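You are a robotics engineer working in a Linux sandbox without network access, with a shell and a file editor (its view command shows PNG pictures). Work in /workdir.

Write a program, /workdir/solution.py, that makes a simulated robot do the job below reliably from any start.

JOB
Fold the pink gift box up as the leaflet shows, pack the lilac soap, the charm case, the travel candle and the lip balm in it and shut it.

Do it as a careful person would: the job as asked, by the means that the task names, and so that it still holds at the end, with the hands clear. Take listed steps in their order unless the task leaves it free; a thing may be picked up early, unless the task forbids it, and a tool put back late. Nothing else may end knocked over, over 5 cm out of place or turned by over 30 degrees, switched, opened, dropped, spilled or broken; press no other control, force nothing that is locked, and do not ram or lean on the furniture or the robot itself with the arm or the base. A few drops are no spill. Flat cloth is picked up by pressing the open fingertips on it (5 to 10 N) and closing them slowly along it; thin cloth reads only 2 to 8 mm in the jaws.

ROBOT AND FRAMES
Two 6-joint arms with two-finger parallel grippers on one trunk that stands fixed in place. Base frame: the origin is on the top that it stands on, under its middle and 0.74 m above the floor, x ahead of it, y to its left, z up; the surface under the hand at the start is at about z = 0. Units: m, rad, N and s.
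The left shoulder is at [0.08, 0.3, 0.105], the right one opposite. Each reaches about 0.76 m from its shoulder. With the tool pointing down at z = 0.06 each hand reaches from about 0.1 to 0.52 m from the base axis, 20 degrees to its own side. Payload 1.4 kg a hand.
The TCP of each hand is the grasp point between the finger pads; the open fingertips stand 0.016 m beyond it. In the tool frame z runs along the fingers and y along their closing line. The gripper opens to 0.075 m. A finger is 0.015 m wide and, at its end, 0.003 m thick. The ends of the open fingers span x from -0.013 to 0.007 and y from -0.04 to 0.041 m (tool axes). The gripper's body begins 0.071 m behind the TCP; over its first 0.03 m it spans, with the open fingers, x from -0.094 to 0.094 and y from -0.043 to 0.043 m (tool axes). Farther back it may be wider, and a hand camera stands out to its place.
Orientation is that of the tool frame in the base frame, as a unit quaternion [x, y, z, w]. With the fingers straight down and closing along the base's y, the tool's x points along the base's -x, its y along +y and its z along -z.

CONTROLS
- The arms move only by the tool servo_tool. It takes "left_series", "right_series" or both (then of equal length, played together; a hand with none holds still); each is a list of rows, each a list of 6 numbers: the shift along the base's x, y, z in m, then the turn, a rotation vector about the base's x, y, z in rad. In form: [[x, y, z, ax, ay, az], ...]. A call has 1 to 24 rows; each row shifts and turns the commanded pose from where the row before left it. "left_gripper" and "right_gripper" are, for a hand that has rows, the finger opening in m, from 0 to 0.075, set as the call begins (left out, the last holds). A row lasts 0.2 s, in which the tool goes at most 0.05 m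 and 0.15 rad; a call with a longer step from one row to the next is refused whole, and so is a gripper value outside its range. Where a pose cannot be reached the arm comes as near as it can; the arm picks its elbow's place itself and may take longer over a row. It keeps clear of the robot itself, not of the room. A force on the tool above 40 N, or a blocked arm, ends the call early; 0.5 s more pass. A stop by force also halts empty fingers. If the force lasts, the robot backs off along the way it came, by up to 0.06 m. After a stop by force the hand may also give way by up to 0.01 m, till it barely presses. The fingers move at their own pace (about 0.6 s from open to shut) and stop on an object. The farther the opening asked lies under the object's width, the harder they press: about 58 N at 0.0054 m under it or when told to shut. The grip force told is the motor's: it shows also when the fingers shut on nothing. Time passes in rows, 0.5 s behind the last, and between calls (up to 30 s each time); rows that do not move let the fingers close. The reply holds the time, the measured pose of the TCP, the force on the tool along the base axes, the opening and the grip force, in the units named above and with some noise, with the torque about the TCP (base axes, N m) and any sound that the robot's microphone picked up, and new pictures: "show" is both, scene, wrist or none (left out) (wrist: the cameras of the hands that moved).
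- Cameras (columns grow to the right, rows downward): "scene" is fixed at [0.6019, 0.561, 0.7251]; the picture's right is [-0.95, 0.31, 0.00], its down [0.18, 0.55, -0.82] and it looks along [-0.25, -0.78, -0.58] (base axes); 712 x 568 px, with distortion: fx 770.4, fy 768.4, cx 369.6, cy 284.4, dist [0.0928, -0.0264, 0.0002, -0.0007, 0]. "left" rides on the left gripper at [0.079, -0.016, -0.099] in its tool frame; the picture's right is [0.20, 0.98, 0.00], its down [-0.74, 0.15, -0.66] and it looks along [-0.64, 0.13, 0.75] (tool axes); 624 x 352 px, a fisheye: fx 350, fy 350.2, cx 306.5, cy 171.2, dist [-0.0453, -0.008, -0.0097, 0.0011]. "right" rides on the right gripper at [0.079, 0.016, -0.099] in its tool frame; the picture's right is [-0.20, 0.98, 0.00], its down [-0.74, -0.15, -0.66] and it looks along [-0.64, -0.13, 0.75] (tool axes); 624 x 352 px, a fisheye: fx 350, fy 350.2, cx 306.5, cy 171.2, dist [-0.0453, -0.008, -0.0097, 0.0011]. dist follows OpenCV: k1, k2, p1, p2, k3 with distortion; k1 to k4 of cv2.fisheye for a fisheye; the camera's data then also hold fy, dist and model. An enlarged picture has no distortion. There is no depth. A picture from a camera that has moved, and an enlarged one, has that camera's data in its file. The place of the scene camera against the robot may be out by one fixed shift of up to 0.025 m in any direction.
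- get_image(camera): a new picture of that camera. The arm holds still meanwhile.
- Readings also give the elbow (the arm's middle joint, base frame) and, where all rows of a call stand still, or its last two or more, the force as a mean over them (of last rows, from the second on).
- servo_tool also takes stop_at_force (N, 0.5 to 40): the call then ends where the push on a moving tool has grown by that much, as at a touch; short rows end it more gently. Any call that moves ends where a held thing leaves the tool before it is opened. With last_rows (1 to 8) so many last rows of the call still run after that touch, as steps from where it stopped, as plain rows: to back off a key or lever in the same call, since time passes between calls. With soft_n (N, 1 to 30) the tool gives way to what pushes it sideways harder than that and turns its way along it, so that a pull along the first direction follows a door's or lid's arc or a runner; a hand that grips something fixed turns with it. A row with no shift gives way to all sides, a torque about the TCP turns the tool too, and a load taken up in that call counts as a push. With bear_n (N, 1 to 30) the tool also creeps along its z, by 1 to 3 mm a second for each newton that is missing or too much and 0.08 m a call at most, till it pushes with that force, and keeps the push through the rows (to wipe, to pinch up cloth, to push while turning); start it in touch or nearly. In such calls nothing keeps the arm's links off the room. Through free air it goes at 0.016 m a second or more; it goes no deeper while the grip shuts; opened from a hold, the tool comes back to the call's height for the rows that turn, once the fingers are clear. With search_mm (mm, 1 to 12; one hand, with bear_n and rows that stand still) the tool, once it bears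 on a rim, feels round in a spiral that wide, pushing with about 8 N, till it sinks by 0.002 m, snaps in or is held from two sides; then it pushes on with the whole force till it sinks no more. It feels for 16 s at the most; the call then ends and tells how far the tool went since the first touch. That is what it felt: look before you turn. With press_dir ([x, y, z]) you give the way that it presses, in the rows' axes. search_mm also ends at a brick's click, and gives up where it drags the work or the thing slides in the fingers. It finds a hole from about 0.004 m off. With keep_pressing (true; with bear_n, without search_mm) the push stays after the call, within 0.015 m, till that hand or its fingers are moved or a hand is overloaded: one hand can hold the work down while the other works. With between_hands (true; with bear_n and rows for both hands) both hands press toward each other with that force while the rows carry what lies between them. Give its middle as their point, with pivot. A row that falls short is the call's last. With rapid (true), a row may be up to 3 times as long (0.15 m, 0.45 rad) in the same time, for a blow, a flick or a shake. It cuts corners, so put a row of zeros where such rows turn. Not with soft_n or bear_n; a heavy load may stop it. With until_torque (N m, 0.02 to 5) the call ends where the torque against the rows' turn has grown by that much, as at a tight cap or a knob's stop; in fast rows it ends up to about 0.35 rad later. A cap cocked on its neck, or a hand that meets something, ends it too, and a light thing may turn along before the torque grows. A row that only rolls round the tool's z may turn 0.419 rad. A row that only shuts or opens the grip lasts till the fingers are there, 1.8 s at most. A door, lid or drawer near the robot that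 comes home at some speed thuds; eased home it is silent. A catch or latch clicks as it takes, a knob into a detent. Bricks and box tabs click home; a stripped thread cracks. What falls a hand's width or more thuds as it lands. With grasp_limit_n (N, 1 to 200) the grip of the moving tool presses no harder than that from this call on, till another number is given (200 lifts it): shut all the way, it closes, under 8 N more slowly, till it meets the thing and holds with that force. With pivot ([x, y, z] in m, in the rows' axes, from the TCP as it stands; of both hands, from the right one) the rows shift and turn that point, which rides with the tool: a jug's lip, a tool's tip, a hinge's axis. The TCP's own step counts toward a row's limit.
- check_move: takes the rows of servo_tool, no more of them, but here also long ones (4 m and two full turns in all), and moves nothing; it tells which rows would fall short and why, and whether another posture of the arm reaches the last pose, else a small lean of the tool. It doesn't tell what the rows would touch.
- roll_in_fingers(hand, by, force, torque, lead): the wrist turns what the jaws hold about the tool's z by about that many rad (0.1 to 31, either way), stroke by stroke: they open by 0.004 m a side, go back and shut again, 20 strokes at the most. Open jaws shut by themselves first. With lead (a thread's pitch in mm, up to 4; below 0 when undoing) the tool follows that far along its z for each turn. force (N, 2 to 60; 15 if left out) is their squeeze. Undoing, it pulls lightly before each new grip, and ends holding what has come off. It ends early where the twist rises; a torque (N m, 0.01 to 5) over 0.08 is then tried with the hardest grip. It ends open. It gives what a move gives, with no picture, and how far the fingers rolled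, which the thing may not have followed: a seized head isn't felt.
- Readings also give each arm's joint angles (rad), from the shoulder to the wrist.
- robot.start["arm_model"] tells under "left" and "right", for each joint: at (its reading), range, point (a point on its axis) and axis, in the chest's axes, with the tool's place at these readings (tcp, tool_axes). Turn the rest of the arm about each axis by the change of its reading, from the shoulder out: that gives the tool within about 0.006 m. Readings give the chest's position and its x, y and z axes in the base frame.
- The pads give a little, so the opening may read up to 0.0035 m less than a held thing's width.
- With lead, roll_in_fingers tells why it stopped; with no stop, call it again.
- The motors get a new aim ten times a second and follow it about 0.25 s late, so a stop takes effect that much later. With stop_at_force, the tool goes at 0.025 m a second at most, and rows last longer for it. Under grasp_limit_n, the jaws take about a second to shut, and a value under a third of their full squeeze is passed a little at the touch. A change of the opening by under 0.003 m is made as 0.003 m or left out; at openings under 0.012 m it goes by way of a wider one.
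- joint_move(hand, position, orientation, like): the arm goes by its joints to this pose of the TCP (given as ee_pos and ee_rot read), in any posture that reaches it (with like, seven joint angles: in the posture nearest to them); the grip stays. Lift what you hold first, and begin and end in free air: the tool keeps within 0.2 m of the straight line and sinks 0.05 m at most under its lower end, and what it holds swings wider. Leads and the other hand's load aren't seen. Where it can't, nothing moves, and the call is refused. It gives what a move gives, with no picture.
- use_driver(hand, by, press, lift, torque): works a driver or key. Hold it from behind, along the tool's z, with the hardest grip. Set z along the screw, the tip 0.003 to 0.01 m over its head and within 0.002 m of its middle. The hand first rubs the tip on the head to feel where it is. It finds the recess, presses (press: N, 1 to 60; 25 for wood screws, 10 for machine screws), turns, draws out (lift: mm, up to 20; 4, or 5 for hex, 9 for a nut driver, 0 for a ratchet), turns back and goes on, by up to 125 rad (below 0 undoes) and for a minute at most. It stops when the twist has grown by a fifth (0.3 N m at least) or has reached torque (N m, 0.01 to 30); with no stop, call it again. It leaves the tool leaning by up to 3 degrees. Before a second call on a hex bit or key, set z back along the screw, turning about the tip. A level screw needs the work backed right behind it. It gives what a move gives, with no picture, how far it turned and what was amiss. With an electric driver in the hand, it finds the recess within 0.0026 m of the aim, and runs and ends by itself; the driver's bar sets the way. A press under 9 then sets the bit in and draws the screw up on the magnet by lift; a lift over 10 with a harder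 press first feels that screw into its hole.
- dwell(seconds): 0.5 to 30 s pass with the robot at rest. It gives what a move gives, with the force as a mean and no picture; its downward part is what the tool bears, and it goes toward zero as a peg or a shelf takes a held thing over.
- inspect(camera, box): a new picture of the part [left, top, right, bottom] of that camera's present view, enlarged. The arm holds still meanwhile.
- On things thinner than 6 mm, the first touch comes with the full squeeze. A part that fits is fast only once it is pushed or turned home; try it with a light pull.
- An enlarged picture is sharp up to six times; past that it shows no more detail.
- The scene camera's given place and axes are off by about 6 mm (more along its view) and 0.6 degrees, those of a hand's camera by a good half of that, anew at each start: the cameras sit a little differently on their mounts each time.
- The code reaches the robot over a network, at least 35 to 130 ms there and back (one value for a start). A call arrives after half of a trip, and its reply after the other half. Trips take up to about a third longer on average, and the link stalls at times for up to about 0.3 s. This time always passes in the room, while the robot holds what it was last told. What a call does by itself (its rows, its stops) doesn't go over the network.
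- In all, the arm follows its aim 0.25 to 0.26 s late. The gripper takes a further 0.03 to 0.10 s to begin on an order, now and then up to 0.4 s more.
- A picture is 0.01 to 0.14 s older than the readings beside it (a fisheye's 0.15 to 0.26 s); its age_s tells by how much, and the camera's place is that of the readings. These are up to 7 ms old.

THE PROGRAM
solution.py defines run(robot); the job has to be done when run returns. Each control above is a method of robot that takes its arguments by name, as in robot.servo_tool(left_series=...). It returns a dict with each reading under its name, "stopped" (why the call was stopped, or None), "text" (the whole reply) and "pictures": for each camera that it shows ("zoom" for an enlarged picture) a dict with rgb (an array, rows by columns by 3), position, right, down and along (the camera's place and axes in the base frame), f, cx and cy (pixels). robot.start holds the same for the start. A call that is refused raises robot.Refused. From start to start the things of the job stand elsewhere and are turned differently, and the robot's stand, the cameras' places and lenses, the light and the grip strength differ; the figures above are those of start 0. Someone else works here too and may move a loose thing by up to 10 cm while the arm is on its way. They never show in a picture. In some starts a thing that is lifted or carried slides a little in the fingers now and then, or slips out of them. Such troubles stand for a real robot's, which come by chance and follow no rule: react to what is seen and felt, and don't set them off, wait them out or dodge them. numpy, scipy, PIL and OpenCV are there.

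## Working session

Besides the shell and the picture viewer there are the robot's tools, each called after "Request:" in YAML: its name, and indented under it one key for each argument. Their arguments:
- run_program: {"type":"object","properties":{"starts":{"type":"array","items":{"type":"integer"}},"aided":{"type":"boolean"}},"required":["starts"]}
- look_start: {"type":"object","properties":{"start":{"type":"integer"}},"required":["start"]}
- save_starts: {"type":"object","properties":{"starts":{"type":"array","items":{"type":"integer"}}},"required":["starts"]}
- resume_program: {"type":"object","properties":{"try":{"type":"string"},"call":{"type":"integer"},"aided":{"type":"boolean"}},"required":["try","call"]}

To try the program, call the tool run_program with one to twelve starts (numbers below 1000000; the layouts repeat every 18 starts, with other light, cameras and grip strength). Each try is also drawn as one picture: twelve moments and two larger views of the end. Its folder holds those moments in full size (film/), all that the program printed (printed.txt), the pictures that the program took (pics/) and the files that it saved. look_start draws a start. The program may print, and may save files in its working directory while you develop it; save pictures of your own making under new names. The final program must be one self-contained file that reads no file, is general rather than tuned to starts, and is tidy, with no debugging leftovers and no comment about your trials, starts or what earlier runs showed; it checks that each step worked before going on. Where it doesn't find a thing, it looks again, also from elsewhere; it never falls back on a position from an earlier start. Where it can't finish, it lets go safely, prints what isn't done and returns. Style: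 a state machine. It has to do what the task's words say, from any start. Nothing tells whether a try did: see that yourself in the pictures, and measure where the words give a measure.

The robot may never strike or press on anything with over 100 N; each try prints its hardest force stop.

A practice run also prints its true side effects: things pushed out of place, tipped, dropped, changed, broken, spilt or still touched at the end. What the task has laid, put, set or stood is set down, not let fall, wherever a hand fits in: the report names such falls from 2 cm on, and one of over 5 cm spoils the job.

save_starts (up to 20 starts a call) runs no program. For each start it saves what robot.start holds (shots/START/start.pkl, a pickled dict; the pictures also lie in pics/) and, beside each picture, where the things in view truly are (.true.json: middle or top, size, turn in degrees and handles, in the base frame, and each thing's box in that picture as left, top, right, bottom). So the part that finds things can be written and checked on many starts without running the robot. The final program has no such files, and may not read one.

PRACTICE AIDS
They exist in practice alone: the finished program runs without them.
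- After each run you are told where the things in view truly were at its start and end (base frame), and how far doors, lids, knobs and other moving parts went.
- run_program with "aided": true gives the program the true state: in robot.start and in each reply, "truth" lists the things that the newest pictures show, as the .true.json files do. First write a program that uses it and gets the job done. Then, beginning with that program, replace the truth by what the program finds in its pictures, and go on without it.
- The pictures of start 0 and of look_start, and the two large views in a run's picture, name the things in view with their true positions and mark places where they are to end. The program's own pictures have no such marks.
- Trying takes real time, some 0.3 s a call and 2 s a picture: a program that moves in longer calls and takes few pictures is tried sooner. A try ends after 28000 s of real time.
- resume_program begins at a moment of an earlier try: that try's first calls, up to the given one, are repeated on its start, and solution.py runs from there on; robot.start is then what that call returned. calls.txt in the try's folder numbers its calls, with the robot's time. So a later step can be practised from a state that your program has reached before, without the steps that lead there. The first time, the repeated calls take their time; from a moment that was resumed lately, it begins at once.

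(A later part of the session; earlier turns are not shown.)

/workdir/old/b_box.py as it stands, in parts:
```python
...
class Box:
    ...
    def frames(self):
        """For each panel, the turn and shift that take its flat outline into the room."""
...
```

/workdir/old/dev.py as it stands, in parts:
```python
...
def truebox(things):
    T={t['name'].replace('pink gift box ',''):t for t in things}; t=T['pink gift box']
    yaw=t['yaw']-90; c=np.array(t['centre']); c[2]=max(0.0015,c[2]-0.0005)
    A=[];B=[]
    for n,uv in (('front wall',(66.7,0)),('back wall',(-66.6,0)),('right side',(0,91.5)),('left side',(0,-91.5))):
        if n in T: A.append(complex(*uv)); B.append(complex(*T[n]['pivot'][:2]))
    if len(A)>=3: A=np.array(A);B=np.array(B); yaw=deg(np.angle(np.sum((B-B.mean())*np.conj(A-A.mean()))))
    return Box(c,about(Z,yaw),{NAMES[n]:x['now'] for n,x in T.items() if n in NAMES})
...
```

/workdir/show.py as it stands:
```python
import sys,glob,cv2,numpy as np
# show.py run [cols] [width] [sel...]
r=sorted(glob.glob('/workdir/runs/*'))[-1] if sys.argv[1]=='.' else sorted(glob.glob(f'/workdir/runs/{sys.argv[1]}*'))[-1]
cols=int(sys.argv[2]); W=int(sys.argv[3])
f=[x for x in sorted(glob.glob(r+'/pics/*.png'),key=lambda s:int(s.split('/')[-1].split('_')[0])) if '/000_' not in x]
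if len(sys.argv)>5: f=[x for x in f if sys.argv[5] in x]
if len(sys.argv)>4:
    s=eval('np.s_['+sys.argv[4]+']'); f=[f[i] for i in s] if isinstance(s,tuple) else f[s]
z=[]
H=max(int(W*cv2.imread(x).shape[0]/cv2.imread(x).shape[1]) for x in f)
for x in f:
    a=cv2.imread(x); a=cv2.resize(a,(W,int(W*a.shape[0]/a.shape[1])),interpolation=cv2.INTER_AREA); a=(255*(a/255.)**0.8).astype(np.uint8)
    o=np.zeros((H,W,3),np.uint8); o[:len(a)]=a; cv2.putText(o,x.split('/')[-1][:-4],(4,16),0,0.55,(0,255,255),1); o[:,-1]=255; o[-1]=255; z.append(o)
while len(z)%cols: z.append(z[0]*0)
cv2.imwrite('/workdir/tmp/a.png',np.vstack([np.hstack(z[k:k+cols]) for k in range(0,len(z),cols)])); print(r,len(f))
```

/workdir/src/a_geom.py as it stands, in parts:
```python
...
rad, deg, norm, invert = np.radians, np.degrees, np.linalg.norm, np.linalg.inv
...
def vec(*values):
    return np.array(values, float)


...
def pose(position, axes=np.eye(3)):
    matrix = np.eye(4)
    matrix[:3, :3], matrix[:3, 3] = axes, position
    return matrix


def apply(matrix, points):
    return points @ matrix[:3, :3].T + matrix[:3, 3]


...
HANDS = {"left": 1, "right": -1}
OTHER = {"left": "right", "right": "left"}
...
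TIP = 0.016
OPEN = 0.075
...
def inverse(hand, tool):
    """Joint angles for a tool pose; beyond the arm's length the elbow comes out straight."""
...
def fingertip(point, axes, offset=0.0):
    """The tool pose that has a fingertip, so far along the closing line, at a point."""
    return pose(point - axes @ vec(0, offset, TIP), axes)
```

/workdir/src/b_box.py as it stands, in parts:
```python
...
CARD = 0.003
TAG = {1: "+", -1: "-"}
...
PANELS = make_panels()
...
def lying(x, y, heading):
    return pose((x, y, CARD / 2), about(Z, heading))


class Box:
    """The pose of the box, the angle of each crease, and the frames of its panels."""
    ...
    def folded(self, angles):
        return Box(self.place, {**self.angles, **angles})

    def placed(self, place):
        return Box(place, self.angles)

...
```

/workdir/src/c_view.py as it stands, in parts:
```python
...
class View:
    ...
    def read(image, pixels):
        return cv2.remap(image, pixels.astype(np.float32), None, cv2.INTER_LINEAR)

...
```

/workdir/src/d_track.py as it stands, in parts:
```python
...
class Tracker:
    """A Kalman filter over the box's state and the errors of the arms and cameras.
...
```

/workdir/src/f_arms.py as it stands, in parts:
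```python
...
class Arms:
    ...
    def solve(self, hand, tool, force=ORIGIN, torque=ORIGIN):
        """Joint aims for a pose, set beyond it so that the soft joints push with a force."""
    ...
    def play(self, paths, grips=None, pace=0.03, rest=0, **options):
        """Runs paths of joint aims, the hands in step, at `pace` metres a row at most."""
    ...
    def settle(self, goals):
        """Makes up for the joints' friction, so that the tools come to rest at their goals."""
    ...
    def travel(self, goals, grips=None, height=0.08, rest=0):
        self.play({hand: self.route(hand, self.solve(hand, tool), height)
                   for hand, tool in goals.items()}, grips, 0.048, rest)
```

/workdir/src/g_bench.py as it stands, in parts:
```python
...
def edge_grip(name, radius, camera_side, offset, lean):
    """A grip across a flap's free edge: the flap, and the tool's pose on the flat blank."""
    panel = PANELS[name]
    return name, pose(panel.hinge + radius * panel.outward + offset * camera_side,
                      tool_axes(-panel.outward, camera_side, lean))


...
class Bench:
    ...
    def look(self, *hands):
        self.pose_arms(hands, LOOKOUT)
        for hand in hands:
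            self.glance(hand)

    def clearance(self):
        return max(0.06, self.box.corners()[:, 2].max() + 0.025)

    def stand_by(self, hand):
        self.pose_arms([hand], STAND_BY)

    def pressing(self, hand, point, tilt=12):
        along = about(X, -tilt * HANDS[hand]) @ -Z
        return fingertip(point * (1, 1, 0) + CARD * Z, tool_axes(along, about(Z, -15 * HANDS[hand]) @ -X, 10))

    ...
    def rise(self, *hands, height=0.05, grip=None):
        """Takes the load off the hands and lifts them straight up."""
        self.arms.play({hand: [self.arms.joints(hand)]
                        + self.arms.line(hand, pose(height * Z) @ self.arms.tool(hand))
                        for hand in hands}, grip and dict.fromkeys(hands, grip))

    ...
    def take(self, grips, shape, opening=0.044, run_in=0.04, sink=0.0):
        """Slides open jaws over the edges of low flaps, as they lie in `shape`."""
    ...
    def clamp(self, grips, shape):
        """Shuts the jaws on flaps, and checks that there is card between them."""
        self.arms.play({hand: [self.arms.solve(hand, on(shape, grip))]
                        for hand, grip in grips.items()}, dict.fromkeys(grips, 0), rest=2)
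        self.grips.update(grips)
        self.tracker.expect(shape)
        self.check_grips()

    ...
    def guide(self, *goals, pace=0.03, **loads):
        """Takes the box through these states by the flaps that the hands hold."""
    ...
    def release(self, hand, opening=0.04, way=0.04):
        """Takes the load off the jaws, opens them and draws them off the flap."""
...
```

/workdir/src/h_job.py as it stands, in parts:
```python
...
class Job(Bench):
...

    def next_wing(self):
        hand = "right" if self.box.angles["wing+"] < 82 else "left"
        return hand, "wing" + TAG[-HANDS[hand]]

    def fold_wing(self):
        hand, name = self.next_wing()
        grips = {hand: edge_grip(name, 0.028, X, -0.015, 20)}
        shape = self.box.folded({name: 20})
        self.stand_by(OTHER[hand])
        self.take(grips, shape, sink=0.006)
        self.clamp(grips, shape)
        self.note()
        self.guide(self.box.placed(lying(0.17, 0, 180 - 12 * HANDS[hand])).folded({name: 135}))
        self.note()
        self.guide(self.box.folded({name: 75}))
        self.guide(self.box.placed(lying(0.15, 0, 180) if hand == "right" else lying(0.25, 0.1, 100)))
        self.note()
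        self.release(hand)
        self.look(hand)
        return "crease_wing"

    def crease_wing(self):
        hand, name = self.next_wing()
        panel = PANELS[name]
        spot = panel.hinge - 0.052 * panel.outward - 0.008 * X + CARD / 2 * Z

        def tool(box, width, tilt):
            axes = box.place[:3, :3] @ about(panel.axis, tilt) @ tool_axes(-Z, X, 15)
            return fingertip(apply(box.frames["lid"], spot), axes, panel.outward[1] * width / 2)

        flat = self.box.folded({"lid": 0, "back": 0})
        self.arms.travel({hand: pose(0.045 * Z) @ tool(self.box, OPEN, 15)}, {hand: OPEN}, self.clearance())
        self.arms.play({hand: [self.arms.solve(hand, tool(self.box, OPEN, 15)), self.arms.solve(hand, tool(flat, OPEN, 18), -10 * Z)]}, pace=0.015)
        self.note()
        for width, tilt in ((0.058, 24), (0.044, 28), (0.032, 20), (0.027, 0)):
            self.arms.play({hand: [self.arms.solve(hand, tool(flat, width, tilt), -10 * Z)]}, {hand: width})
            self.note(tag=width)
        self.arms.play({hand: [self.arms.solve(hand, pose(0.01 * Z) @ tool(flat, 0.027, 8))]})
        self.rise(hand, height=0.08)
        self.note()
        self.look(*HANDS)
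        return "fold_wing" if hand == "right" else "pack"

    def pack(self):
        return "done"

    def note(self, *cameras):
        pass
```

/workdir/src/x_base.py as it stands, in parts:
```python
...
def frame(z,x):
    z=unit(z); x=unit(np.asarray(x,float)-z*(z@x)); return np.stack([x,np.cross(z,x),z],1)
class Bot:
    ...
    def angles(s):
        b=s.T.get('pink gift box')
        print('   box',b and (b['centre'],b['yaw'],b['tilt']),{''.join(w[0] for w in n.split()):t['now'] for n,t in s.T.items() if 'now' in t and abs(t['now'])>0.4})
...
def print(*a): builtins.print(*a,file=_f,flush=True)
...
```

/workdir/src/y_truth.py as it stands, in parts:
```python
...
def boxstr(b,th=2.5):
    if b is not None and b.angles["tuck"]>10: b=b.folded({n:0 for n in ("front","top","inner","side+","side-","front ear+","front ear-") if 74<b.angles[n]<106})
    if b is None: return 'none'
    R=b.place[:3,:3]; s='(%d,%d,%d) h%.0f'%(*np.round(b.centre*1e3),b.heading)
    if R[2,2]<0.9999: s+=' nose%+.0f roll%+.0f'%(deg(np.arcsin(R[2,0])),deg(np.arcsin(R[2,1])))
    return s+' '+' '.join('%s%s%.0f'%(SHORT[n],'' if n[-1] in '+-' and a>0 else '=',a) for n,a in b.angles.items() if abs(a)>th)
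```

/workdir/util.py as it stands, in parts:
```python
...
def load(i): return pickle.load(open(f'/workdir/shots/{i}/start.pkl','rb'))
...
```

Request:
resume_program:
  try: "053_start15"
  call: 195
  aided: true

```text
start 15: the program ran to its end; ended at 374 s after 19 calls; force stops 0; side effects: none; picture: runs/054_start15/film.png
truly, at the start (base frame, m): pink gift box middle [0.198, 0.074, 0.002], turned 91.0 degrees; lilac soap middle [0.235, -0.197, 0.013], turned -100.0 degrees; pink gift box inside top [0.197, 0.074, 0.003], turned 91.0 degrees; charm case middle [0.198, -0.108, 0.015], turned -169.0 degrees; travel candle middle [0.369, 0.265, 0.014], turned 104.0 degrees; lip balm middle [0.21, 0.448, 0.012], turned -155.0 degrees; pink gift box right front ear middle [0.286, 0.189, 0.002], turned to -0.0 degrees (shut 90.0, open 0.0); pink gift box inner wall middle [0.336, 0.078, 0.002], turned to 0.0 degrees (shut 90.0, open 0.0); pink gift box right side middle [0.196, 0.187, 0.002], turned to 0.0 degrees (shut 90.0, open 0.0); pink gift box wall top middle [0.311, 0.077, 0.002], turned to -0.0 degrees (shut 90.0, open 0.0); pink gift box front wall middle [0.287, 0.076, 0.002], turned to -0.0 degrees (shut 90.0, open 0.0); pink gift box left front ear middle [0.291, -0.036, 0.002], turned to -0.0 degrees (shut 90.0, open 0.0); pink gift box right back ear middle [0.108, 0.185, 0.002], turned to 0.0 degrees (shut 90.0, open 0.0); pink gift box left side middle [0.201, -0.039, 0.002], turned to 0.0 degrees (shut 90.0, open 0.0); pink gift box back wall middle [0.11, 0.072, 0.002], turned to -0.0 degrees (shut 90.0, open 0.0); pink gift box left back ear middle [0.113, -0.041, 0.002], turned to 0.0 degrees (shut 90.0,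 open 0.0)
truly, at the end (base frame, m): pink gift box middle [0.142, 0.014, 0.002], turned -82.0 degrees; lilac soap middle [0.245, -0.428, 0.013], turned -126.0 degrees; pink gift box inside top [0.144, 0.014, 0.003], turned -82.0 degrees; charm case middle [0.273, -0.255, 0.021], turned 154.0 degrees; travel candle middle [0.306, 0.473, 0.014], turned 128.0 degrees; lip balm middle [0.21, 0.448, 0.012], turned -155.0 degrees; pink gift box right lid wing middle [0.323, -0.054, 0.037], turned to 69.1 degrees (shut 90.0, open 0.0); pink gift box lid middle [0.31, 0.038, 0.022], turned to -0.4 degrees (shut 90.0, open 0.0); pink gift box right back ear middle [0.217, -0.044, 0.024], turned to 83.3 degrees (shut 90.0, open 0.0); pink gift box lid flap middle [0.379, 0.048, 0.048], turned to 44.4 degrees (shut 90.0, open 0.0); pink gift box back wall middle [0.229, 0.026, 0.006], turned to 11.6 degrees (shut 90.0, open 0.0); pink gift box right side middle [0.155, -0.078, 0.023], turned to 88.4 degrees (shut 90.0, open 0.0); pink gift box left lid wing middle [0.298, 0.14, 0.023], turned to 0.4 degrees (shut 90.0, open 0.0); pink gift box left back ear middle [0.198, 0.09, 0.024], turned to 83.3 degrees (shut 90.0, open 0.0); pink gift box right front ear middle [0.089, -0.06, 0.024], turned to 89.5 degrees (shut 90.0, open 0.0); pink gift box inner wall middle [0.083, 0.005, 0.025], turned to 101.4 degrees (shut 90.0, open 0.0)
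truly, parts that move: pink gift box right front ear turns from 90 (shut) to 0 (open) degrees: -0 at the start, -0 to 89.8 on the way, 89.5 at the end; pink gift box inner wall turns from 90 (shut) to 0 (open) degrees: 0 at the start, 0 to 102.5 on the way, 101.4 at the end; pink gift box right side turns from 90 (shut) to 0 (open) degrees: 0 at the start, 0 to 88.6 on the way, 88.4 at the end; pink gift box wall top turns from 90 (shut) to 0 (open) degrees: -0 at the start, -0 to 78.4 on the way, 77.4 at the end; pink gift box front wall turns from 90 (shut) to 0 (open) degrees: -0 at the start, -0 to 90.3 on the way, 89.5 at the end; pink gift box left front ear turns from 90 (shut) to 0 (open) degrees: -0 at the start, -0 to -0 on the way, -0 at the end; pink gift box right back ear turns from 90 (shut) to 0 (open) degrees: 0 at the start, 0 to 83.5 on the way, 83.3 at the end; pink gift box left side turns from 90 (shut) to 0 (open) degrees: 0 at the start, 0 to 89.5 on the way, 88.4 at the end
```

```bash
cd /workdir && ./out
```

```text
== crease_wing call 196 t 345 (139,-8,2) h-177 ba=12 tu=44 be+83 w+67 be-83
   198  (153,2,15) h-179 nose+12 roll-0 ba=12 tu=44 be+83 w+69 be-83 | w 74.4 74.7 F [-1, 0, -1] [-2, -3, 11]
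   199 0.058 (152,3,15) h-179 nose+12 roll-0 ba=12 tu=44 be+83 w+83 be-83 | w 74.4 57.3 F [-1, 0, 0] [-3, -3, 11]
   200 0.044 (151,3,15) h-178 nose+12 roll-0 ba=12 tu=44 be+83 w+97 be-83 | w 74.4 43.8 F [0, 0, 0] [0, -3, 11]
   201 0.032 (150,6,15) h-176 nose+11 roll-0 ba=11 tu=44 be+83 w+101 be-83 | w 74.4 31.5 F [-1, 0, 0] [1, 0, 13]
   202 0.027 (150,6,15) h-176 nose+11 roll-0 ba=11 tu=44 be+83 w+92 be-83 | w 74.4 26.7 F [-1, 0, 0] [1, -2, 13]
   204  (143,13,2) h-172 ba=12 tu=44 be+83 w+69 be-83 | w 74.4 26.7 F [-1, 0, -1] [0, 1, -1]
== fold_wing call 207 t 362 (143,13,2) h-172 ba=12 tu=44 be+83 w+69 be-83
Traceback (most recent call last):
  File "solution.py", line 1061, in run
    j.state=getattr(j,j.state)()
            ~~~~~~~~~~~~~~~~~~^^
  File "solution.py", line 931, in fold_wing
    self.clamp(grips, shape)
    ~~~~~~~~~~^^^^^^^^^^^^^^
  File "solution.py", line 708, in clamp
    self.check_grips()
    ~~~~~~~~~~~~~~~~^^
  File "solution.py", line 713, in check_grips
    raise Trouble(f"the {hand} hand does not hold the {name} panel")
<run_path>.Trouble: the right hand does not hold the wing+ panel

== END fold_wing call 212 t 374 (142,14,2) h-172 ba=12 tu=44 be+83 w+69 be-83
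```

```bash
cd /workdir && cat > rel.py <<'E'
# rel.py RUN a b hand panel : fingertips in a panel's frame (tracker errors of the last snapshot before a)
exec(open('/workdir/dev.py').read())
d=sorted(glob.glob('/workdir/runs/'+sys.argv[1].strip('.')+'*'))[-1]; L=pickle.load(open(d+'/log.pkl','rb')); a,z=int(sys.argv[2]),int(sys.argv[3]); h=sys.argv[4]; P=sys.argv[5]
S=pickle.loads([s for n,s in L['snaps'] if n<=a][-1]); t=Tracker(); t.errors=S['errors']; b=S['true'] and Box(*S['true'])
for n,name,k,r in L['log']:
    if n>=a-6 and r.get('truth'): b=truebox(r['truth'],b)
    if a<=n<=z and name=='servo_tool':
        q=inverse(h,pose(r[h+'_ee_pos'],Rotation.from_quat(r[h+'_ee_rot']).as_matrix())); T=invert(b.frames[P])@t.tool(h,q); w=r[h+'_grip_width']
        print(n,*[np.round(apply(T,vec(0,s*w/2,TIP))*1e3).astype(int).tolist() for s in (1,-1)],'z',T[:3,2].round(2),'F',np.round(b.frames[P][:3,:3].T@r[h+'_wrist_force']).astype(int),boxstr(b) if len(sys.argv)>6 else '')
E
python3 rel.py . 197 204 right lid
```

```text
197 [-179, 38, 50] [-185, 111, 67] z [-0.06  0.22 -0.97] F [0 0 1] 
198 [-164, 36, 2] [-167, 108, 22] z [-0.24  0.26 -0.94] F [ 2  3 11] 
199 [-165, 42, 3] [-167, 95, 25] z [-0.25  0.36 -0.9 ] F [ 3  3 11] 
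200 [-165, 48, 3] [-166, 87, 23] z [-0.24  0.45 -0.86] F [ 1  3 11] 
201 [-167, 59, 3] [-166, 88, 15] z [-0.25  0.37 -0.9 ] F [-1  0 13] 
202 [-166, 60, 2] [-165, 87, 3] z [-0.25  0.04 -0.97] F [-1  2 13] 
203 [-166, 72, 4] [-164, 99, 8] z [-0.2   0.15 -0.97] F [2 1 0] 
204 [-176, 80, 54] [-175, 106, 59] z [-0.01  0.17 -0.99] F [ 0 -1 -1] 
```

```bash
cd /workdir && python3 - <<'E'
import pickle,glob,numpy as np
L=pickle.load(open(sorted(glob.glob('runs/054*'))[-1]+'/log.pkl','rb'))
for n,name,k,r in L['log']:
    if 197<=n<=204:
        T={t['name'].replace('pink gift box ',''):t for t in r['truth']}
        print(n,T['right lid wing']['pivot'],T['right lid wing']['now'],T['lid']['pivot'],r['right_ee_pos'],r['right_moment'],r['right_grasp_force'])
E
ls runs/054*/film
```

```text
197 [0.321, -0.083, 0.023] 69.1 [0.26, 0.003, 0.01] [0.3154, -0.0659, 0.1] [0.01, 0.02, -0.02] 0.1
198 [0.324, -0.083, 0.001] 69.1 [0.261, 0.003, 0.002] [0.3148, -0.0628, 0.0303] [0.38, 0.09, 0.06] 0.2
199 [0.324, -0.08, 0.001] 82.6 [0.26, 0.005, 0.002] [0.3141, -0.0548, 0.031] [0.28, 0.05, 0.01] 0.1
200 [0.324, -0.077, 0.001] 97.0 [0.259, 0.008, 0.002] [0.3134, -0.0499, 0.0297] [0.19, 0.04, 0.0] 0.0
201 [0.325, -0.07, 0.001] 101.4 [0.258, 0.012, 0.002] [0.3154, -0.0503, 0.026] [0.08, -0.01, -0.03] 0.0
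202 [0.325, -0.07, 0.001] 92.4 [0.258, 0.012, 0.001] [0.3155, -0.055, 0.021] [0.12, 0.06, 0.0] 0.0
203 [0.325, -0.053, 0.005] 77.7 [0.253, 0.025, 0.003] [0.315, -0.0491, 0.0279] [0.0, 0.01, 0.04] 0.1
204 [0.322, -0.051, 0.022] 69.1 [0.251, 0.027, 0.01] [0.3134, -0.0539, 0.0962] [0.04, -0.01, 0.0] 0.1
00_268s.png
01_284s.png
02_284s.png
03_300s.png
04_316s.png
05_333s.png
06_333s.png
07_351s.png
08_371s.png
09_374s.png
10_374s.png
11_374s.png
```

View /workdir/runs/054_start15/film.png

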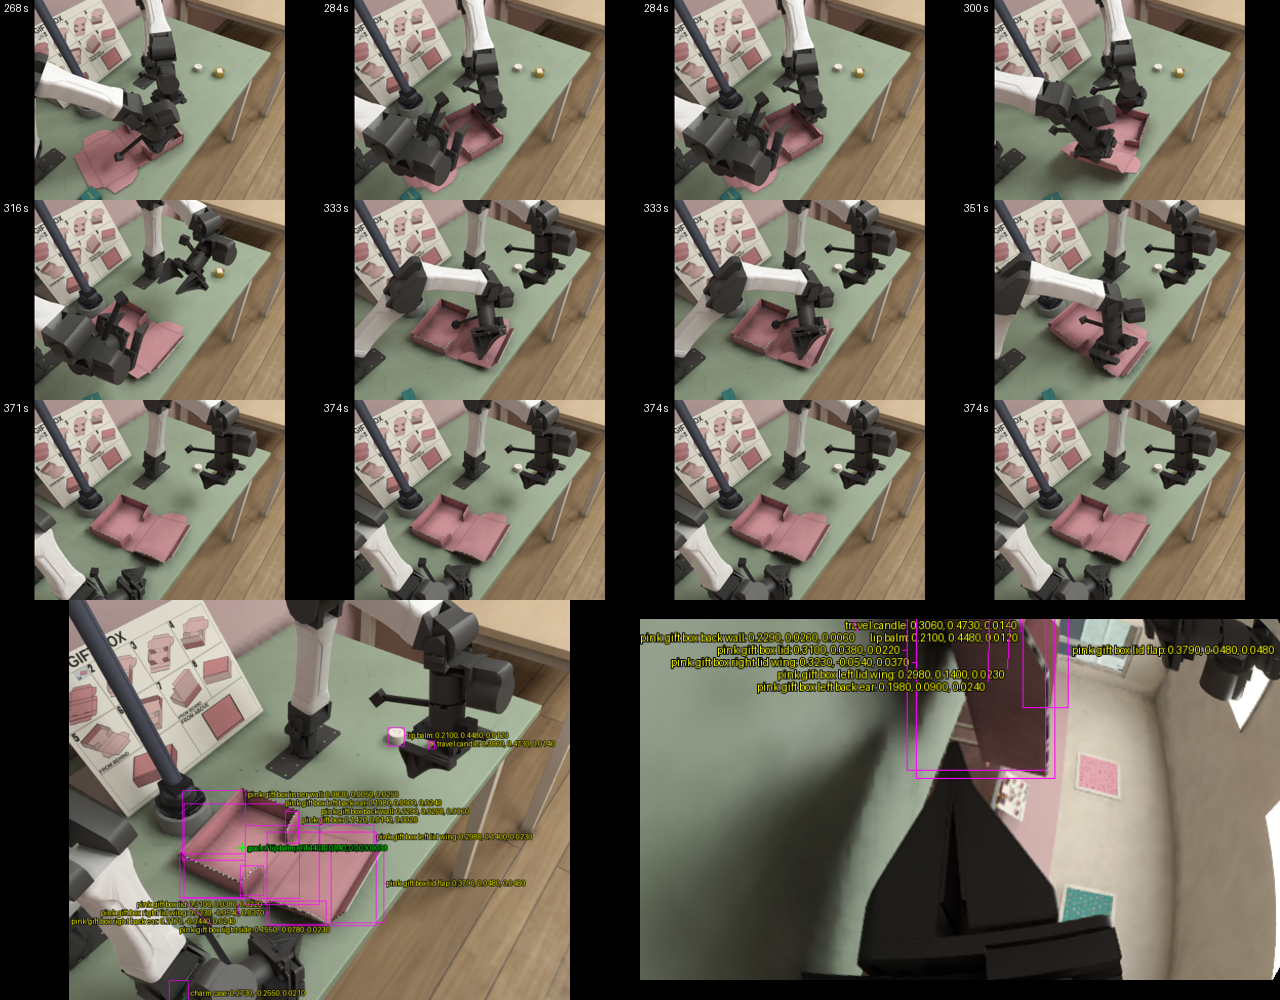

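```bash
cd /workdir && python3 - <<'E'
s=open('src/h_job.py').read()
s=s.replace('''-10 * Z)]}, pace=0.015)
        self.note()''','''-10 * Z)]}, pace=0.015)
        self.note(hand)''').replace("self.note(tag=width)","self.note(hand, tag=width)").replace("pose(0.045 * Z) @ tool(self.box, OPEN, 15)}, {hand: OPEN}, self.clearance())","pose(0.045 * Z) @ tool(self.box, OPEN, 15)}, {hand: OPEN}, self.clearance())\n        self.note(hand)")
open('src/h_job.py','w').write(s)
E
./mkdev from=053:crease_wing last=fold_wing
```

```text
resume 053_start15 call 195
```

Request:
resume_program:
  try: "053_start15"
  call: 195
  aided: true

```text
start 15: the program ran to its end; ended at 364 s after 20 calls; force stops 0; side effects: none; picture: runs/055_start15/film.png
truly, at the start (base frame, m): pink gift box middle [0.198, 0.074, 0.002], turned 91.0 degrees; lilac soap middle [0.235, -0.197, 0.013], turned -100.0 degrees; pink gift box inside top [0.197, 0.074, 0.003], turned 91.0 degrees; charm case middle [0.198, -0.108, 0.015], turned -169.0 degrees; travel candle middle [0.369, 0.265, 0.014], turned 104.0 degrees; lip balm middle [0.21, 0.448, 0.012], turned -155.0 degrees; pink gift box right front ear middle [0.286, 0.189, 0.002], turned to -0.0 degrees (shut 90.0, open 0.0); pink gift box inner wall middle [0.336, 0.078, 0.002], turned to 0.0 degrees (shut 90.0, open 0.0); pink gift box right side middle [0.196, 0.187, 0.002], turned to 0.0 degrees (shut 90.0, open 0.0); pink gift box wall top middle [0.311, 0.077, 0.002], turned to -0.0 degrees (shut 90.0, open 0.0); pink gift box front wall middle [0.287, 0.076, 0.002], turned to -0.0 degrees (shut 90.0, open 0.0); pink gift box left front ear middle [0.291, -0.036, 0.002], turned to -0.0 degrees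 (shut 90.0, open 0.0); pink gift box right back ear middle [0.108, 0.185, 0.002], turned to 0.0 degrees (shut 90.0, open 0.0); pink gift box left side middle [0.201, -0.039, 0.002], turned to 0.0 degrees (shut 90.0, open 0.0); pink gift box back wall middle [0.11, 0.072, 0.002], turned to -0.0 degrees (shut 90.0, open 0.0); pink gift box left back ear middle [0.113, -0.041, 0.002], turned to 0.0 degrees (shut 90.0, open 0.0)
truly, at the end (base frame, m): pink gift box middle [0.143, 0.015, 0.002], turned -84.0 degrees; lilac soap middle [0.245, -0.428, 0.013], turned -126.0 degrees; pink gift box inside top [0.145, 0.015, 0.003], turned -84.0 degrees; charm case middle [0.273, -0.255, 0.021], turned 154.0 degrees; travel candle middle [0.306, 0.473, 0.014], turned 128.0 degrees; lip balm middle [0.21, 0.448, 0.012], turned -155.0 degrees; pink gift box right lid wing middle [0.321, -0.058, 0.037], turned to 69.1 degrees (shut 90.0, open 0.0); pink gift box lid flap middle [0.381, 0.042, 0.048], turned to 44.3 degrees (shut 90.0, open 0.0); pink gift box lid middle [0.311, 0.034, 0.022], turned to -0.4 degrees (shut 90.0, open 0.0); pink gift box left lid wing middle [0.302, 0.137, 0.023], turned to 0.4 degrees (shut 90.0, open 0.0); pink gift box right back ear middle [0.216, -0.045, 0.024], turned to 83.3 degrees (shut 90.0, open 0.0); pink gift box left back ear middle [0.201, 0.09, 0.024], turned to 83.3 degrees (shut 90.0, open 0.0); pink gift box back wall middle [0.23, 0.025, 0.006], turned to 11.5 degrees (shut 90.0, open 0.0); pink gift box right side middle [0.153, -0.076, 0.023], turned to 88.4 degrees (shut 90.0, open 0.0); pink gift box left side middle [0.133, 0.107, 0.023], turned to 88.4 degrees (shut 90.0, open 0.0); pink gift box wall top middle [0.08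, 0.008, 0.045], turned to 77.4 degrees (shut 90.0, open 0.0)
truly, parts that move: pink gift box right front ear turns from 90 (shut) to 0 (open) degrees: -0 at the start, -0 to -0 on the way, -0 at the end; pink gift box inner wall turns from 90 (shut) to 0 (open) degrees: 0 at the start, 0 to 101.4 on the way, 101.4 at the end; pink gift box right side turns from 90 (shut) to 0 (open) degrees: 0 at the start, 0 to 88.4 on the way, 88.4 at the end; pink gift box wall top turns from 90 (shut) to 0 (open) degrees: -0 at the start, -0 to 77.4 on the way, 77.4 at the end; pink gift box front wall turns from 90 (shut) to 0 (open) degrees: -0 at the start, -0 to -0 on the way, -0 at the end; pink gift box left front ear turns from 90 (shut) to 0 (open) degrees: -0 at the start, -0 to -0 on the way, -0 at the end; pink gift box right back ear turns from 90 (shut) to 0 (open) degrees: 0 at the start, 0 to 83.4 on the way, 83.3 at the end; pink gift box left side turns from 90 (shut) to 0 (open) degrees: 0 at the start, 0 to 88.4 on the way, 88.4 at the end
```

```bash
cd /workdir && ./out; python3 show.py . 3 520 0:6 right
```

```text
== crease_wing call 196 t 345 (139,-8,2) h-177 ba=12 tu=44 be+83 w+67 be-83
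   197  (151,2,2) h-179 ba=12 tu=44 be+83 w+69 be-83 | w 74.4 75.0 F [-2, 0, -1] [0, 1, 1]
   199  (153,2,15) h-179 nose+12 roll-0 ba=12 tu=44 be+83 w+69 be-83 | w 74.4 74.7 F [-1, 0, -1] [-1, -2, 10]
   201 0.058 (152,2,15) h-178 nose+12 roll-0 ba=12 tu=44 be+83 w+84 be-83 | w 74.4 57.3 F [0, 0, 0] [-1, -3, 11]
   203 0.044 (151,4,15) h-178 nose+12 roll-0 ba=11 tu=44 be+83 w+95 be-83 | w 74.4 43.8 F [0, 0, 0] [-1, -2, 11]
   205 0.032 (149,7,14) h-176 nose+11 roll-0 ba=11 tu=44 be+83 w+97 be-83 | w 74.4 31.5 F [-1, 0, 0] [1, 1, 13]
   207 0.027 (149,7,14) h-176 nose+11 roll-0 ba=11 tu=44 be+83 w+87 be-83 | w 74.4 26.4 F [0, 0, -1] [2, 0, 14]
   210  (143,15,2) h-174 ba=12 tu=44 be+83 w+69 be-83 | w 74.4 26.4 F [-1, -1, -1] [-1, -1, -2]
== END fold_wing call 213 t 363 (143,15,2) h-174 ba=12 tu=44 be+83 w+69 be-83
/workdir/runs/055_start15 6
```

View /workdir/tmp/a.png

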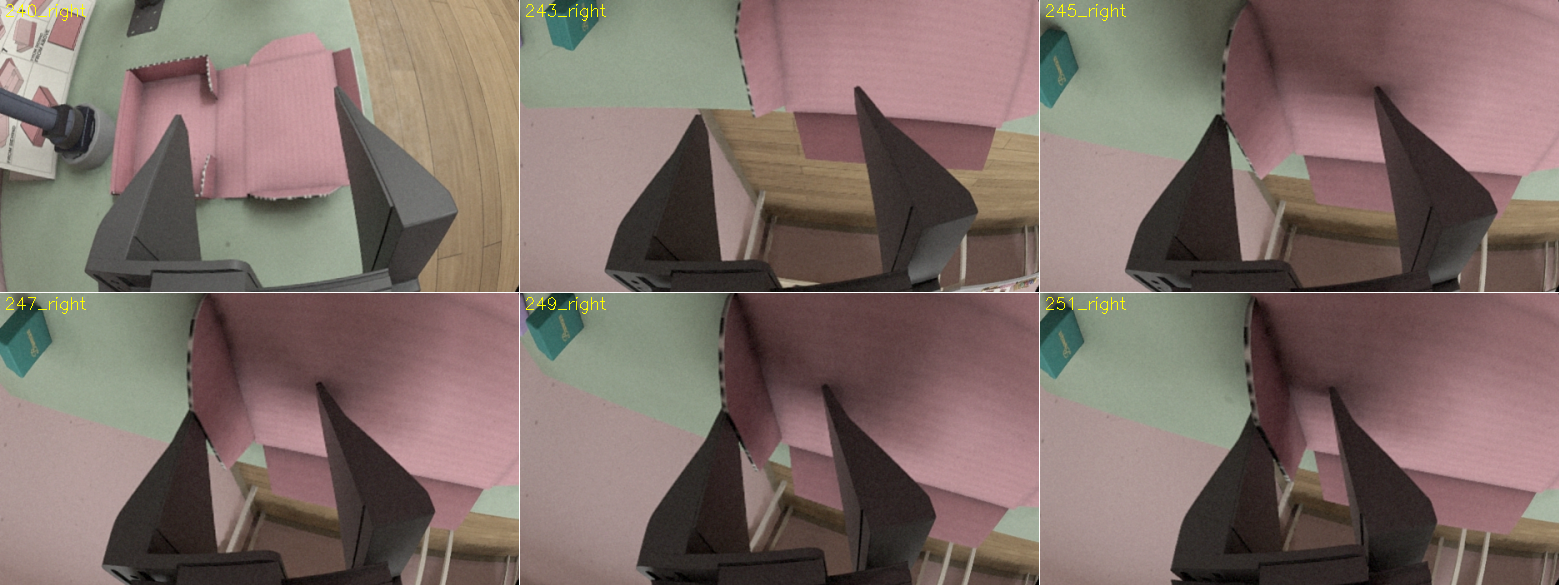

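```bash
cd /workdir
python3 - <<'E'
s=open('src/h_job.py').read()
old=s[s.index('    def next_wing'):s.index('    def pack')]
new='''    def fold_wing(self):
        hand = "right" if self.box.angles["wing+"] < 50 else "left"
        name = "wing" + TAG[-HANDS[hand]]
        grips = {hand: edge_grip(name, 0.028, X, -0.015, 20)}
        shape = self.box.folded({name: 20})
        self.stand_by(OTHER[hand])
        self.take(grips, shape, sink=0.006)
        self.clamp(grips, shape)
        self.note()
        self.guide(self.box.placed(lying(0.17, 0, 180 - 12 * HANDS[hand])).folded({name: 135}))
        self.note()
        self.guide(self.box.placed(lying(0.15, 0, 180)).folded({name: 75}))
        self.release(hand)
        self.look(*HANDS)
        return "fold_wing" if hand == "right" else "crease_wings"

    def crease_wings(self):
        names = {hand: "wing" + TAG[-s] for hand, s in HANDS.items()}

        def finger(hand, box, gap=0.0):
            panel = PANELS[names[hand]]
            spot = panel.hinge + 0.024 * panel.outward - 0.01 * X - (0.004 + gap) * Z
            return self.pressing(hand, apply(box.frames[names[hand]], spot), 20)

        def shape(angle, back):
            return self.box.folded({**dict.fromkeys(names.values(), angle), "back": back})

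        ready = {hand: finger(hand, self.box, 0.015) for hand in HANDS}
        self.arms.travel(ready, dict.fromkeys(HANDS, 0), self.clearance())
        self.arms.settle(ready)
        self.note()
        back = self.box.angles["back"]
        for angle, share, force, load in ((85, 1, 1, 0), (110, 0.4, 2.2, 0), (135, 0, 3, 1), (155, 0, 3.5, 3), (175, 0, 4, 6)):
            box = shape(angle, share * back)
            self.arms.play({hand: [self.arms.solve(hand, finger(hand, box), force * box.frames[name][:3, 2] - load * Z)]
                            for hand, name in names.items()}, pace=0.012)
            self.note(tag=angle)
        self.rise(*HANDS, height=0.07)
        self.note()
        self.look(*HANDS)
        return "pack"

'''
s=s.replace(old,new)
open('src/h_job.py','w').write(s)
s=open('src/g_bench.py').read()
s=s.replace("return fingertip(point * (1, 1, 0) + CARD * Z, tool_axes","return fingertip(point, tool_axes")
open('src/g_bench.py','w').write(s)
E
./mkdev from=053:crease_wing first=fold_wing; python3 dry.py | cut -c1-200
```

```text
resume 053_start15 call 195
== fold_wing call 196 t 0 (139,-8,2) h-177 ba=12 tu=44 be+83 w+67 be-83
== crease_wings call 206 t 24 (139,-8,2) h-177 ba=12 tu=44 be+83 w+67 be-83
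== pack call 214 t 40 (139,-8,2) h-177 ba=12 tu=44 be+83 w+67 be-83
== END done call 214 t 40 (139,-8,2) h-177 ba=12 tu=44 be+83 w+67 be-83
```

Request:
resume_program:
  try: "053_start15"
  call: 195
  aided: true

```text
start 15: the program ran to its end; ended at 388 s after 28 calls; force stops 0; side effects: none; picture: runs/056_start15/film.png
truly, at the start (base frame, m): pink gift box middle [0.198, 0.074, 0.002], turned 91.0 degrees; lilac soap middle [0.235, -0.197, 0.013], turned -100.0 degrees; pink gift box inside top [0.197, 0.074, 0.003], turned 91.0 degrees; charm case middle [0.198, -0.108, 0.015], turned -169.0 degrees; travel candle middle [0.369, 0.265, 0.014], turned 104.0 degrees; lip balm middle [0.21, 0.448, 0.012], turned -155.0 degrees; pink gift box right front ear middle [0.286, 0.189, 0.002], turned to -0.0 degrees (shut 90.0, open 0.0); pink gift box inner wall middle [0.336, 0.078, 0.002], turned to 0.0 degrees (shut 90.0, open 0.0); pink gift box right side middle [0.196, 0.187, 0.002], turned to 0.0 degrees (shut 90.0, open 0.0); pink gift box wall top middle [0.311, 0.077, 0.002], turned to -0.0 degrees (shut 90.0, open 0.0); pink gift box front wall middle [0.287, 0.076, 0.002], turned to -0.0 degrees (shut 90.0, open 0.0); pink gift box left front ear middle [0.291, -0.036, 0.002], turned to -0.0 degrees (shut 90.0, open 0.0); pink gift box right back ear middle [0.108, 0.185, 0.002], turned to 0.0 degrees (shut 90.0, open 0.0); pink gift box left side middle [0.201, -0.039, 0.002], turned to 0.0 degrees (shut 90.0, open 0.0); pink gift box back wall middle [0.11, 0.072, 0.002], turned to -0.0 degrees (shut 90.0, open 0.0); pink gift box left back ear middle [0.113, -0.041, 0.002], turned to 0.0 degrees (shut 90.0,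 open 0.0)
truly, at the end (base frame, m): pink gift box middle [0.165, -0.003, 0.002], turned -91.0 degrees; lilac soap middle [0.245, -0.428, 0.013], turned -126.0 degrees; pink gift box inside top [0.167, -0.003, 0.003], turned -91.0 degrees; charm case middle [0.273, -0.255, 0.021], turned 154.0 degrees; travel candle middle [0.306, 0.473, 0.014], turned 128.0 degrees; lip balm middle [0.21, 0.448, 0.012], turned -155.0 degrees; pink gift box right lid wing middle [0.331, -0.1, 0.039], turned to 69.1 degrees (shut 90.0, open 0.0); pink gift box left lid wing middle [0.335, 0.086, 0.038], turned to 66.7 degrees (shut 90.0, open 0.0); pink gift box lid flap middle [0.403, -0.009, 0.05], turned to 44.2 degrees (shut 90.0, open 0.0); pink gift box lid middle [0.334, -0.007, 0.024], turned to -0.7 degrees (shut 90.0, open 0.0); pink gift box right back ear middle [0.229, -0.073, 0.024], turned to 83.1 degrees (shut 90.0, open 0.0); pink gift box left back ear middle [0.232, 0.063, 0.024], turned to 83.3 degrees (shut 90.0, open 0.0); pink gift box back wall middle [0.253, -0.005, 0.006], turned to 12.6 degrees (shut 90.0, open 0.0); pink gift box right side middle [0.163, -0.096, 0.023], turned to 88.4 degrees (shut 90.0, open 0.0); pink gift box left side middle [0.167, 0.089, 0.023], turned to 88.4 degrees (shut 90.0, open 0.0); pink gift box wall top middle [0.101, -0.002, 0.045], turned to 77.4 degrees (shut 90.0, open 0.0)
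truly, parts that move: pink gift box right front ear turns from 90 (shut) to 0 (open) degrees: -0 at the start, -0 to -0 on the way, -0 at the end; pink gift box inner wall turns from 90 (shut) to 0 (open) degrees: 0 at the start, 0 to 101.4 on the way, 101.4 at the end; pink gift box right side turns from 90 (shut) to 0 (open) degrees: 0 at the start, 0 to 88.4 on the way, 88.4 at the end; pink gift box wall top turns from 90 (shut) to 0 (open) degrees: -0 at the start, -0 to 77.4 on the way, 77.4 at the end; pink gift box front wall turns from 90 (shut) to 0 (open) degrees: -0 at the start, -0 to 89.5 on the way, 89.5 at the end; pink gift box left front ear turns from 90 (shut) to 0 (open) degrees: -0 at the start, -0 to -0 on the way, -0 at the end; pink gift box right back ear turns from 90 (shut) to 0 (open) degrees: 0 at the start, 0 to 83.4 on the way, 83.1 at the end; pink gift box left side turns from 90 (shut) to 0 (open) degrees: 0 at the start, 0 to 88.4 on the way, 88.4 at the end
```

```bash
cd /workdir && ./out
```

```text
== fold_wing call 196 t 345 (139,-8,2) h-177 ba=12 tu=44 be+83 w+67 be-83
   202  (149,0,7) h-179 nose+2 roll-2 ba=12 tu=44 be+83 w+69 be-83 w-18 | w 2.1 75.0 F [1, 0, -1] [-1, 0, -1]
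   203  (187,-11,10) h170 nose+5 roll-2 ba=12 tu=44 be+83 w+69 be-83 w-132 | w 2.1 75.0 F [-1, 4, 0] [-2, 0, 0]
== crease_wings call 210 t 370 (162,1,2) h179 ba=12 tu=44 be+83 w+69 be-83 w-67
   212  (162,1,2) h179 ba=12 tu=44 be+83 w+69 be-83 w-67 | w 0.0 0.0 F [1, 0, 1] [1, 0, 0]
   213 85 (165,0,2) h179 ba=13 tu=44 be+83 w+82 be-83 w-80 | w 0.0 0.0 F [-1, 2, -1] [-1, -1, 0]
   214 110 (164,-1,9) h179 nose+6 roll-0 ba=13 tu=44 be+83 w+100 be-83 w-91 | w 0.0 0.0 F [1, 2, -1] [0, -3, 0]
   215 135 (164,-2,16) h179 nose+12 roll-0 ba=12 tu=44 be+83 w+113 be-83 w-104 | w 0.0 0.0 F [-1, 4, 4] [0, -4, 2]
   216 155 (164,-2,16) h179 nose+12 roll-0 ba=12 tu=44 be+83 w+92 be-83 w-90 | w 0.0 0.0 F [1, 4, 2] [0, -4, 5]
   217 175 (164,-2,16) h179 nose+12 roll-0 ba=12 tu=44 be+83 w+93 be-83 w-91 | w 0.0 0.0 F [2, 6, 14] [0, -6, 14]
   218  (174,-1,8) h178 nose-5 roll-0 ba=14 tu=44 be+83 w+86 be-83 w-84 | w 0.0 0.0 F [0, 2, -2] [-1, -1, -1]
== pack call 221 t 388 (165,-4,2) h179 ba=13 tu=44 be+83 w+69 be-83 w-67
== END done call 221 t 388 (165,-4,2) h179 ba=13 tu=44 be+83 w+69 be-83 w-67
```

```bash
cd /workdir && python3 rel.py . 212 218 right lid; python3 rel.py . 212 218 left lid
```

```text
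212 [-180, 114, 14] [-180, 114, 14] z [ 0.02 -0.39 -0.92] F [-1  0  0] 
213 [-177, 94, 19] [-177, 94, 19] z [ 0.04 -0.39 -0.92] F [1 1 0] 
214 [-177, 85, 18] [-177, 85, 18] z [-0.06 -0.37 -0.93] F [0 3 0] 
215 [-178, 81, 13] [-178, 81, 13] z [-0.13 -0.34 -0.93] F [0 4 2] 
216 [-176, 89, -2] [-176, 89, -2] z [-0.12 -0.3  -0.95] F [0 4 5] 
217 [-175, 89, -3] [-175, 89, -3] z [-0.12 -0.29 -0.95] F [ 0  6 14] 
218 [-169, 94, 13] [-169, 94, 13] z [ 0.21 -0.26 -0.94] F [ 1  1 -1] 
212 [-180, -114, 13] [-180, -114, 13] z [ 0.    0.38 -0.93] F [-1  0  1] 
213 [-176, -94, 21] [-176, -94, 21] z [ 0.02  0.38 -0.92] F [ 1 -2  0] 
214 [-175, -90, 19] [-175, -90, 19] z [-0.07  0.36 -0.93] F [-1 -2 -1] 
215 [-176, -86, 15] [-176, -86, 15] z [-0.15  0.34 -0.93] F [ 1 -4  4] 
216 [-174, -90, 2] [-174, -90, 2] z [-0.15  0.3  -0.94] F [-1 -4  2] 
217 [-173, -90, 1] [-173, -90, 1] z [-0.14  0.3  -0.94] F [-2 -6 14] 
218 [-167, -95, 18] [-167, -95, 18] z [ 0.18  0.28 -0.94] F [ 1 -1 -1] 
```

```bash
cd /workdir && python3 - <<'E'
s=open('src/h_job.py').read()
old=s[s.index('    def crease_wings'):s.index('    def pack')]
new='''    def crease_wings(self):
        def finger(hand, box, inward, height):
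            spot = vec(-0.181, -HANDS[hand] * (0.087 - inward), height)
            return self.pressing(hand, apply(box.frames["lid"], spot), 25)

        def push(box, inward, height, squeeze, load):
            self.arms.play({hand: [self.arms.solve(hand, finger(hand, box, inward, height),
                                                   squeeze * s * box.place[:3, 1] - load * Z)]
                            for hand, s in HANDS.items()}, pace=0.015)
            self.note(tag=(inward, squeeze, load))

        ready = {hand: finger(hand, self.box, -0.035, 0.025) for hand in HANDS}
        self.arms.travel(ready, dict.fromkeys(HANDS, 0), self.clearance())
        self.arms.settle(ready)
        flat = self.box.folded({"back": 0, "lid": 0})
        push(self.box, -0.003, 0.025, 1.5, 0)
        push(self.box, 0.016, 0.022, 4.5, 0)
        push(flat, 0.018, 0.02, 5, 0)
        push(flat, 0.024, 0.006, 3, 8)
        self.rise(*HANDS, height=0.07)
        self.note()
        self.look(*HANDS)
        return "pack"

'''
s=s.replace(old,new)
open('src/h_job.py','w').write(s)
E
./mkdev from=056:crease_wings
```

```text
resume 056_start15 call 210
```

Request:
resume_program:
  try: "056_start15"
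  call: 210
  aided: true

```text
start 15: the program ran to its end; ended at 389 s after 14 calls; force stops 0; side effects: none; picture: runs/057_start15/film.png
truly, at the start (base frame, m): pink gift box middle [0.198, 0.074, 0.002], turned 91.0 degrees; lilac soap middle [0.235, -0.197, 0.013], turned -100.0 degrees; pink gift box inside top [0.197, 0.074, 0.003], turned 91.0 degrees; charm case middle [0.198, -0.108, 0.015], turned -169.0 degrees; travel candle middle [0.369, 0.265, 0.014], turned 104.0 degrees; lip balm middle [0.21, 0.448, 0.012], turned -155.0 degrees; pink gift box right front ear middle [0.286, 0.189, 0.002], turned to -0.0 degrees (shut 90.0, open 0.0); pink gift box inner wall middle [0.336, 0.078, 0.002], turned to 0.0 degrees (shut 90.0, open 0.0); pink gift box right side middle [0.196, 0.187, 0.002], turned to 0.0 degrees (shut 90.0, open 0.0); pink gift box wall top middle [0.311, 0.077, 0.002], turned to -0.0 degrees (shut 90.0, open 0.0); pink gift box front wall middle [0.287, 0.076, 0.002], turned to -0.0 degrees (shut 90.0, open 0.0); pink gift box left front ear middle [0.291, -0.036, 0.002], turned to -0.0 degrees (shut 90.0, open 0.0); pink gift box right back ear middle [0.108, 0.185, 0.002], turned to 0.0 degrees (shut 90.0, open 0.0); pink gift box left side middle [0.201, -0.039, 0.002], turned to 0.0 degrees (shut 90.0, open 0.0); pink gift box back wall middle [0.11, 0.072, 0.002], turned to -0.0 degrees (shut 90.0, open 0.0); pink gift box left back ear middle [0.113, -0.041, 0.002], turned to 0.0 degrees (shut 90.0, open 0.0)
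truly, at the end (base frame, m): pink gift box middle [0.162, -0.001, 0.002], turned -92.0 degrees; lilac soap middle [0.245, -0.428, 0.013], turned -126.0 degrees; pink gift box inside top [0.164, -0.001, 0.003], turned -92.0 degrees; charm case middle [0.273, -0.255, 0.021], turned 154.0 degrees; travel candle middle [0.306, 0.473, 0.014], turned 128.0 degrees; lip balm middle [0.21, 0.448, 0.012], turned -155.0 degrees; pink gift box right lid wing middle [0.327, -0.1, 0.038], turned to 69.1 degrees (shut 90.0, open 0.0); pink gift box left lid wing middle [0.334, 0.086, 0.038], turned to 66.7 degrees (shut 90.0, open 0.0); pink gift box lid flap middle [0.401, -0.01, 0.05], turned to 44.3 degrees (shut 90.0, open 0.0); pink gift box lid middle [0.331, -0.007, 0.023], turned to -0.2 degrees (shut 90.0, open 0.0); pink gift box left back ear middle [0.231, 0.065, 0.024], turned to 83.3 degrees (shut 90.0, open 0.0); pink gift box right back ear middle [0.226, -0.071, 0.024], turned to 83.1 degrees (shut 90.0, open 0.0); pink gift box back wall middle [0.25, -0.004, 0.006], turned to 12.0 degrees (shut 90.0, open 0.0); pink gift box left side middle [0.166, 0.091, 0.023], turned to 88.4 degrees (shut 90.0, open 0.0); pink gift box right side middle [0.159, -0.093, 0.023], turned to 88.4 degrees (shut 90.0, open 0.0); pink gift box wall top middle [0.099, 0.002, 0.045], turned to 77.4 degrees (shut 90.0, open 0.0)
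truly, parts that move: pink gift box right front ear turns from 90 (shut) to 0 (open) degrees: -0 at the start, -0 to -0 on the way, -0 at the end; pink gift box inner wall turns from 90 (shut) to 0 (open) degrees: 0 at the start, 0 to 101.4 on the way, 101.4 at the end; pink gift box right side turns from 90 (shut) to 0 (open) degrees: 0 at the start, 0 to 88.4 on the way, 88.4 at the end; pink gift box wall top turns from 90 (shut) to 0 (open) degrees: -0 at the start, -0 to 77.4 on the way, 77.4 at the end; pink gift box front wall turns from 90 (shut) to 0 (open) degrees: -0 at the start, -0 to 89.5 on the way, 89.5 at the end; pink gift box left front ear turns from 90 (shut) to 0 (open) degrees: -0 at the start, -0 to -0 on the way, -0 at the end; pink gift box right back ear turns from 90 (shut) to 0 (open) degrees: 0 at the start, 0 to 83.4 on the way, 83.1 at the end; pink gift box left side turns from 90 (shut) to 0 (open) degrees: 0 at the start, 0 to 88.4 on the way, 88.4 at the end
```

```bash
cd /workdir && ./out; python3 rel.py . 212 218 right lid; python3 rel.py . 212 218 left lid
```

```text
== crease_wings call 211 t 372 (162,1,2) h179 ba=12 tu=44 be+83 w+69 be-83 w-67
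   215 (-0.003, 1.5, 0) (163,0,3) h178 nose+1 roll+0 ba=12 tu=44 be+83 w+88 be-83 w-85 | w 0.0 0.0 F [-2, 3, -2] [-2, -2, 0]
   216 (0.016, 4.5, 0) (163,-1,2) h178 ba=12 tu=44 be+83 w+69 be-83 w-67 | w 0.0 0.0 F [-2, 1, 0] [-1, -1, -1]
   217 (0.018, 5, 0) (163,-1,2) h178 ba=12 tu=44 be+83 w+69 be-83 w-67 | w 0.0 0.0 F [-1, 1, 1] [0, 0, 1]
   218 (0.024, 3, 8) (164,0,15) h178 nose+12 roll-0 ba=12 tu=44 be+83 w+69 be-83 w-67 | w 0.0 0.0 F [0, 0, 5] [0, 0, 5]
   219  (162,-1,2) h178 ba=12 tu=44 be+83 w+69 be-83 w-67 | w 0.0 0.0 F [0, 1, -2] [0, 0, -1]
== pack call 222 t 389 (162,-1,2) h178 ba=12 tu=44 be+83 w+69 be-83 w-67
== END done call 222 t 389 (162,-1,2) h178 ba=12 tu=44 be+83 w+69 be-83 w-67
212 [-182, 122, 26] [-182, 122, 26] z [ 0.01 -0.46 -0.89] F [-1  1  1] 
213 [-179, 122, 23] [-179, 122, 23] z [ 0.01 -0.46 -0.89] F [-1  0  1] 
214 [-180, 123, 23] [-180, 123, 23] z [ 0.01 -0.45 -0.89] F [-1  0  0] 
215 [-176, 91, 25] [-176, 91, 25] z [ 0.01 -0.46 -0.89] F [2 2 0] 
216 [-182, 54, 26] [-182, 54, 26] z [ 0.03 -0.51 -0.86] F [ 1  1 -1] 
217 [-192, 44, 9] [-192, 44, 9] z [ 0.02 -0.53 -0.85] F [0 0 1] 
218 [-178, 58, 1] [-178, 58, 1] z [-0.12 -0.46 -0.88] F [-1  0  5] 
212 [-183, -120, 31] [-183, -120, 31] z [-0.02  0.46 -0.89] F [-2  0  0] 
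213 [-180, -122, 23] [-180, -122, 23] z [-0.01  0.45 -0.89] F [1 0 1] 
214 [-180, -122, 24] [-180, -122, 24] z [-0.01  0.45 -0.89] F [0 0 0] 
215 [-176, -93, 27] [-176, -93, 27] z [-0.02  0.46 -0.89] F [ 2 -3 -1] 
216 [-183, -61, 29] [-183, -61, 29] z [-0.01  0.51 -0.86] F [ 2 -1  0] 
217 [-190, -52, 12] [-190, -52, 12] z [-0.03  0.53 -0.85] F [ 0 -1  1] 
218 [-172, -66, 4] [-172, -66, 4] z [-0.16  0.45 -0.88] F [ 0 -1  5] 
```

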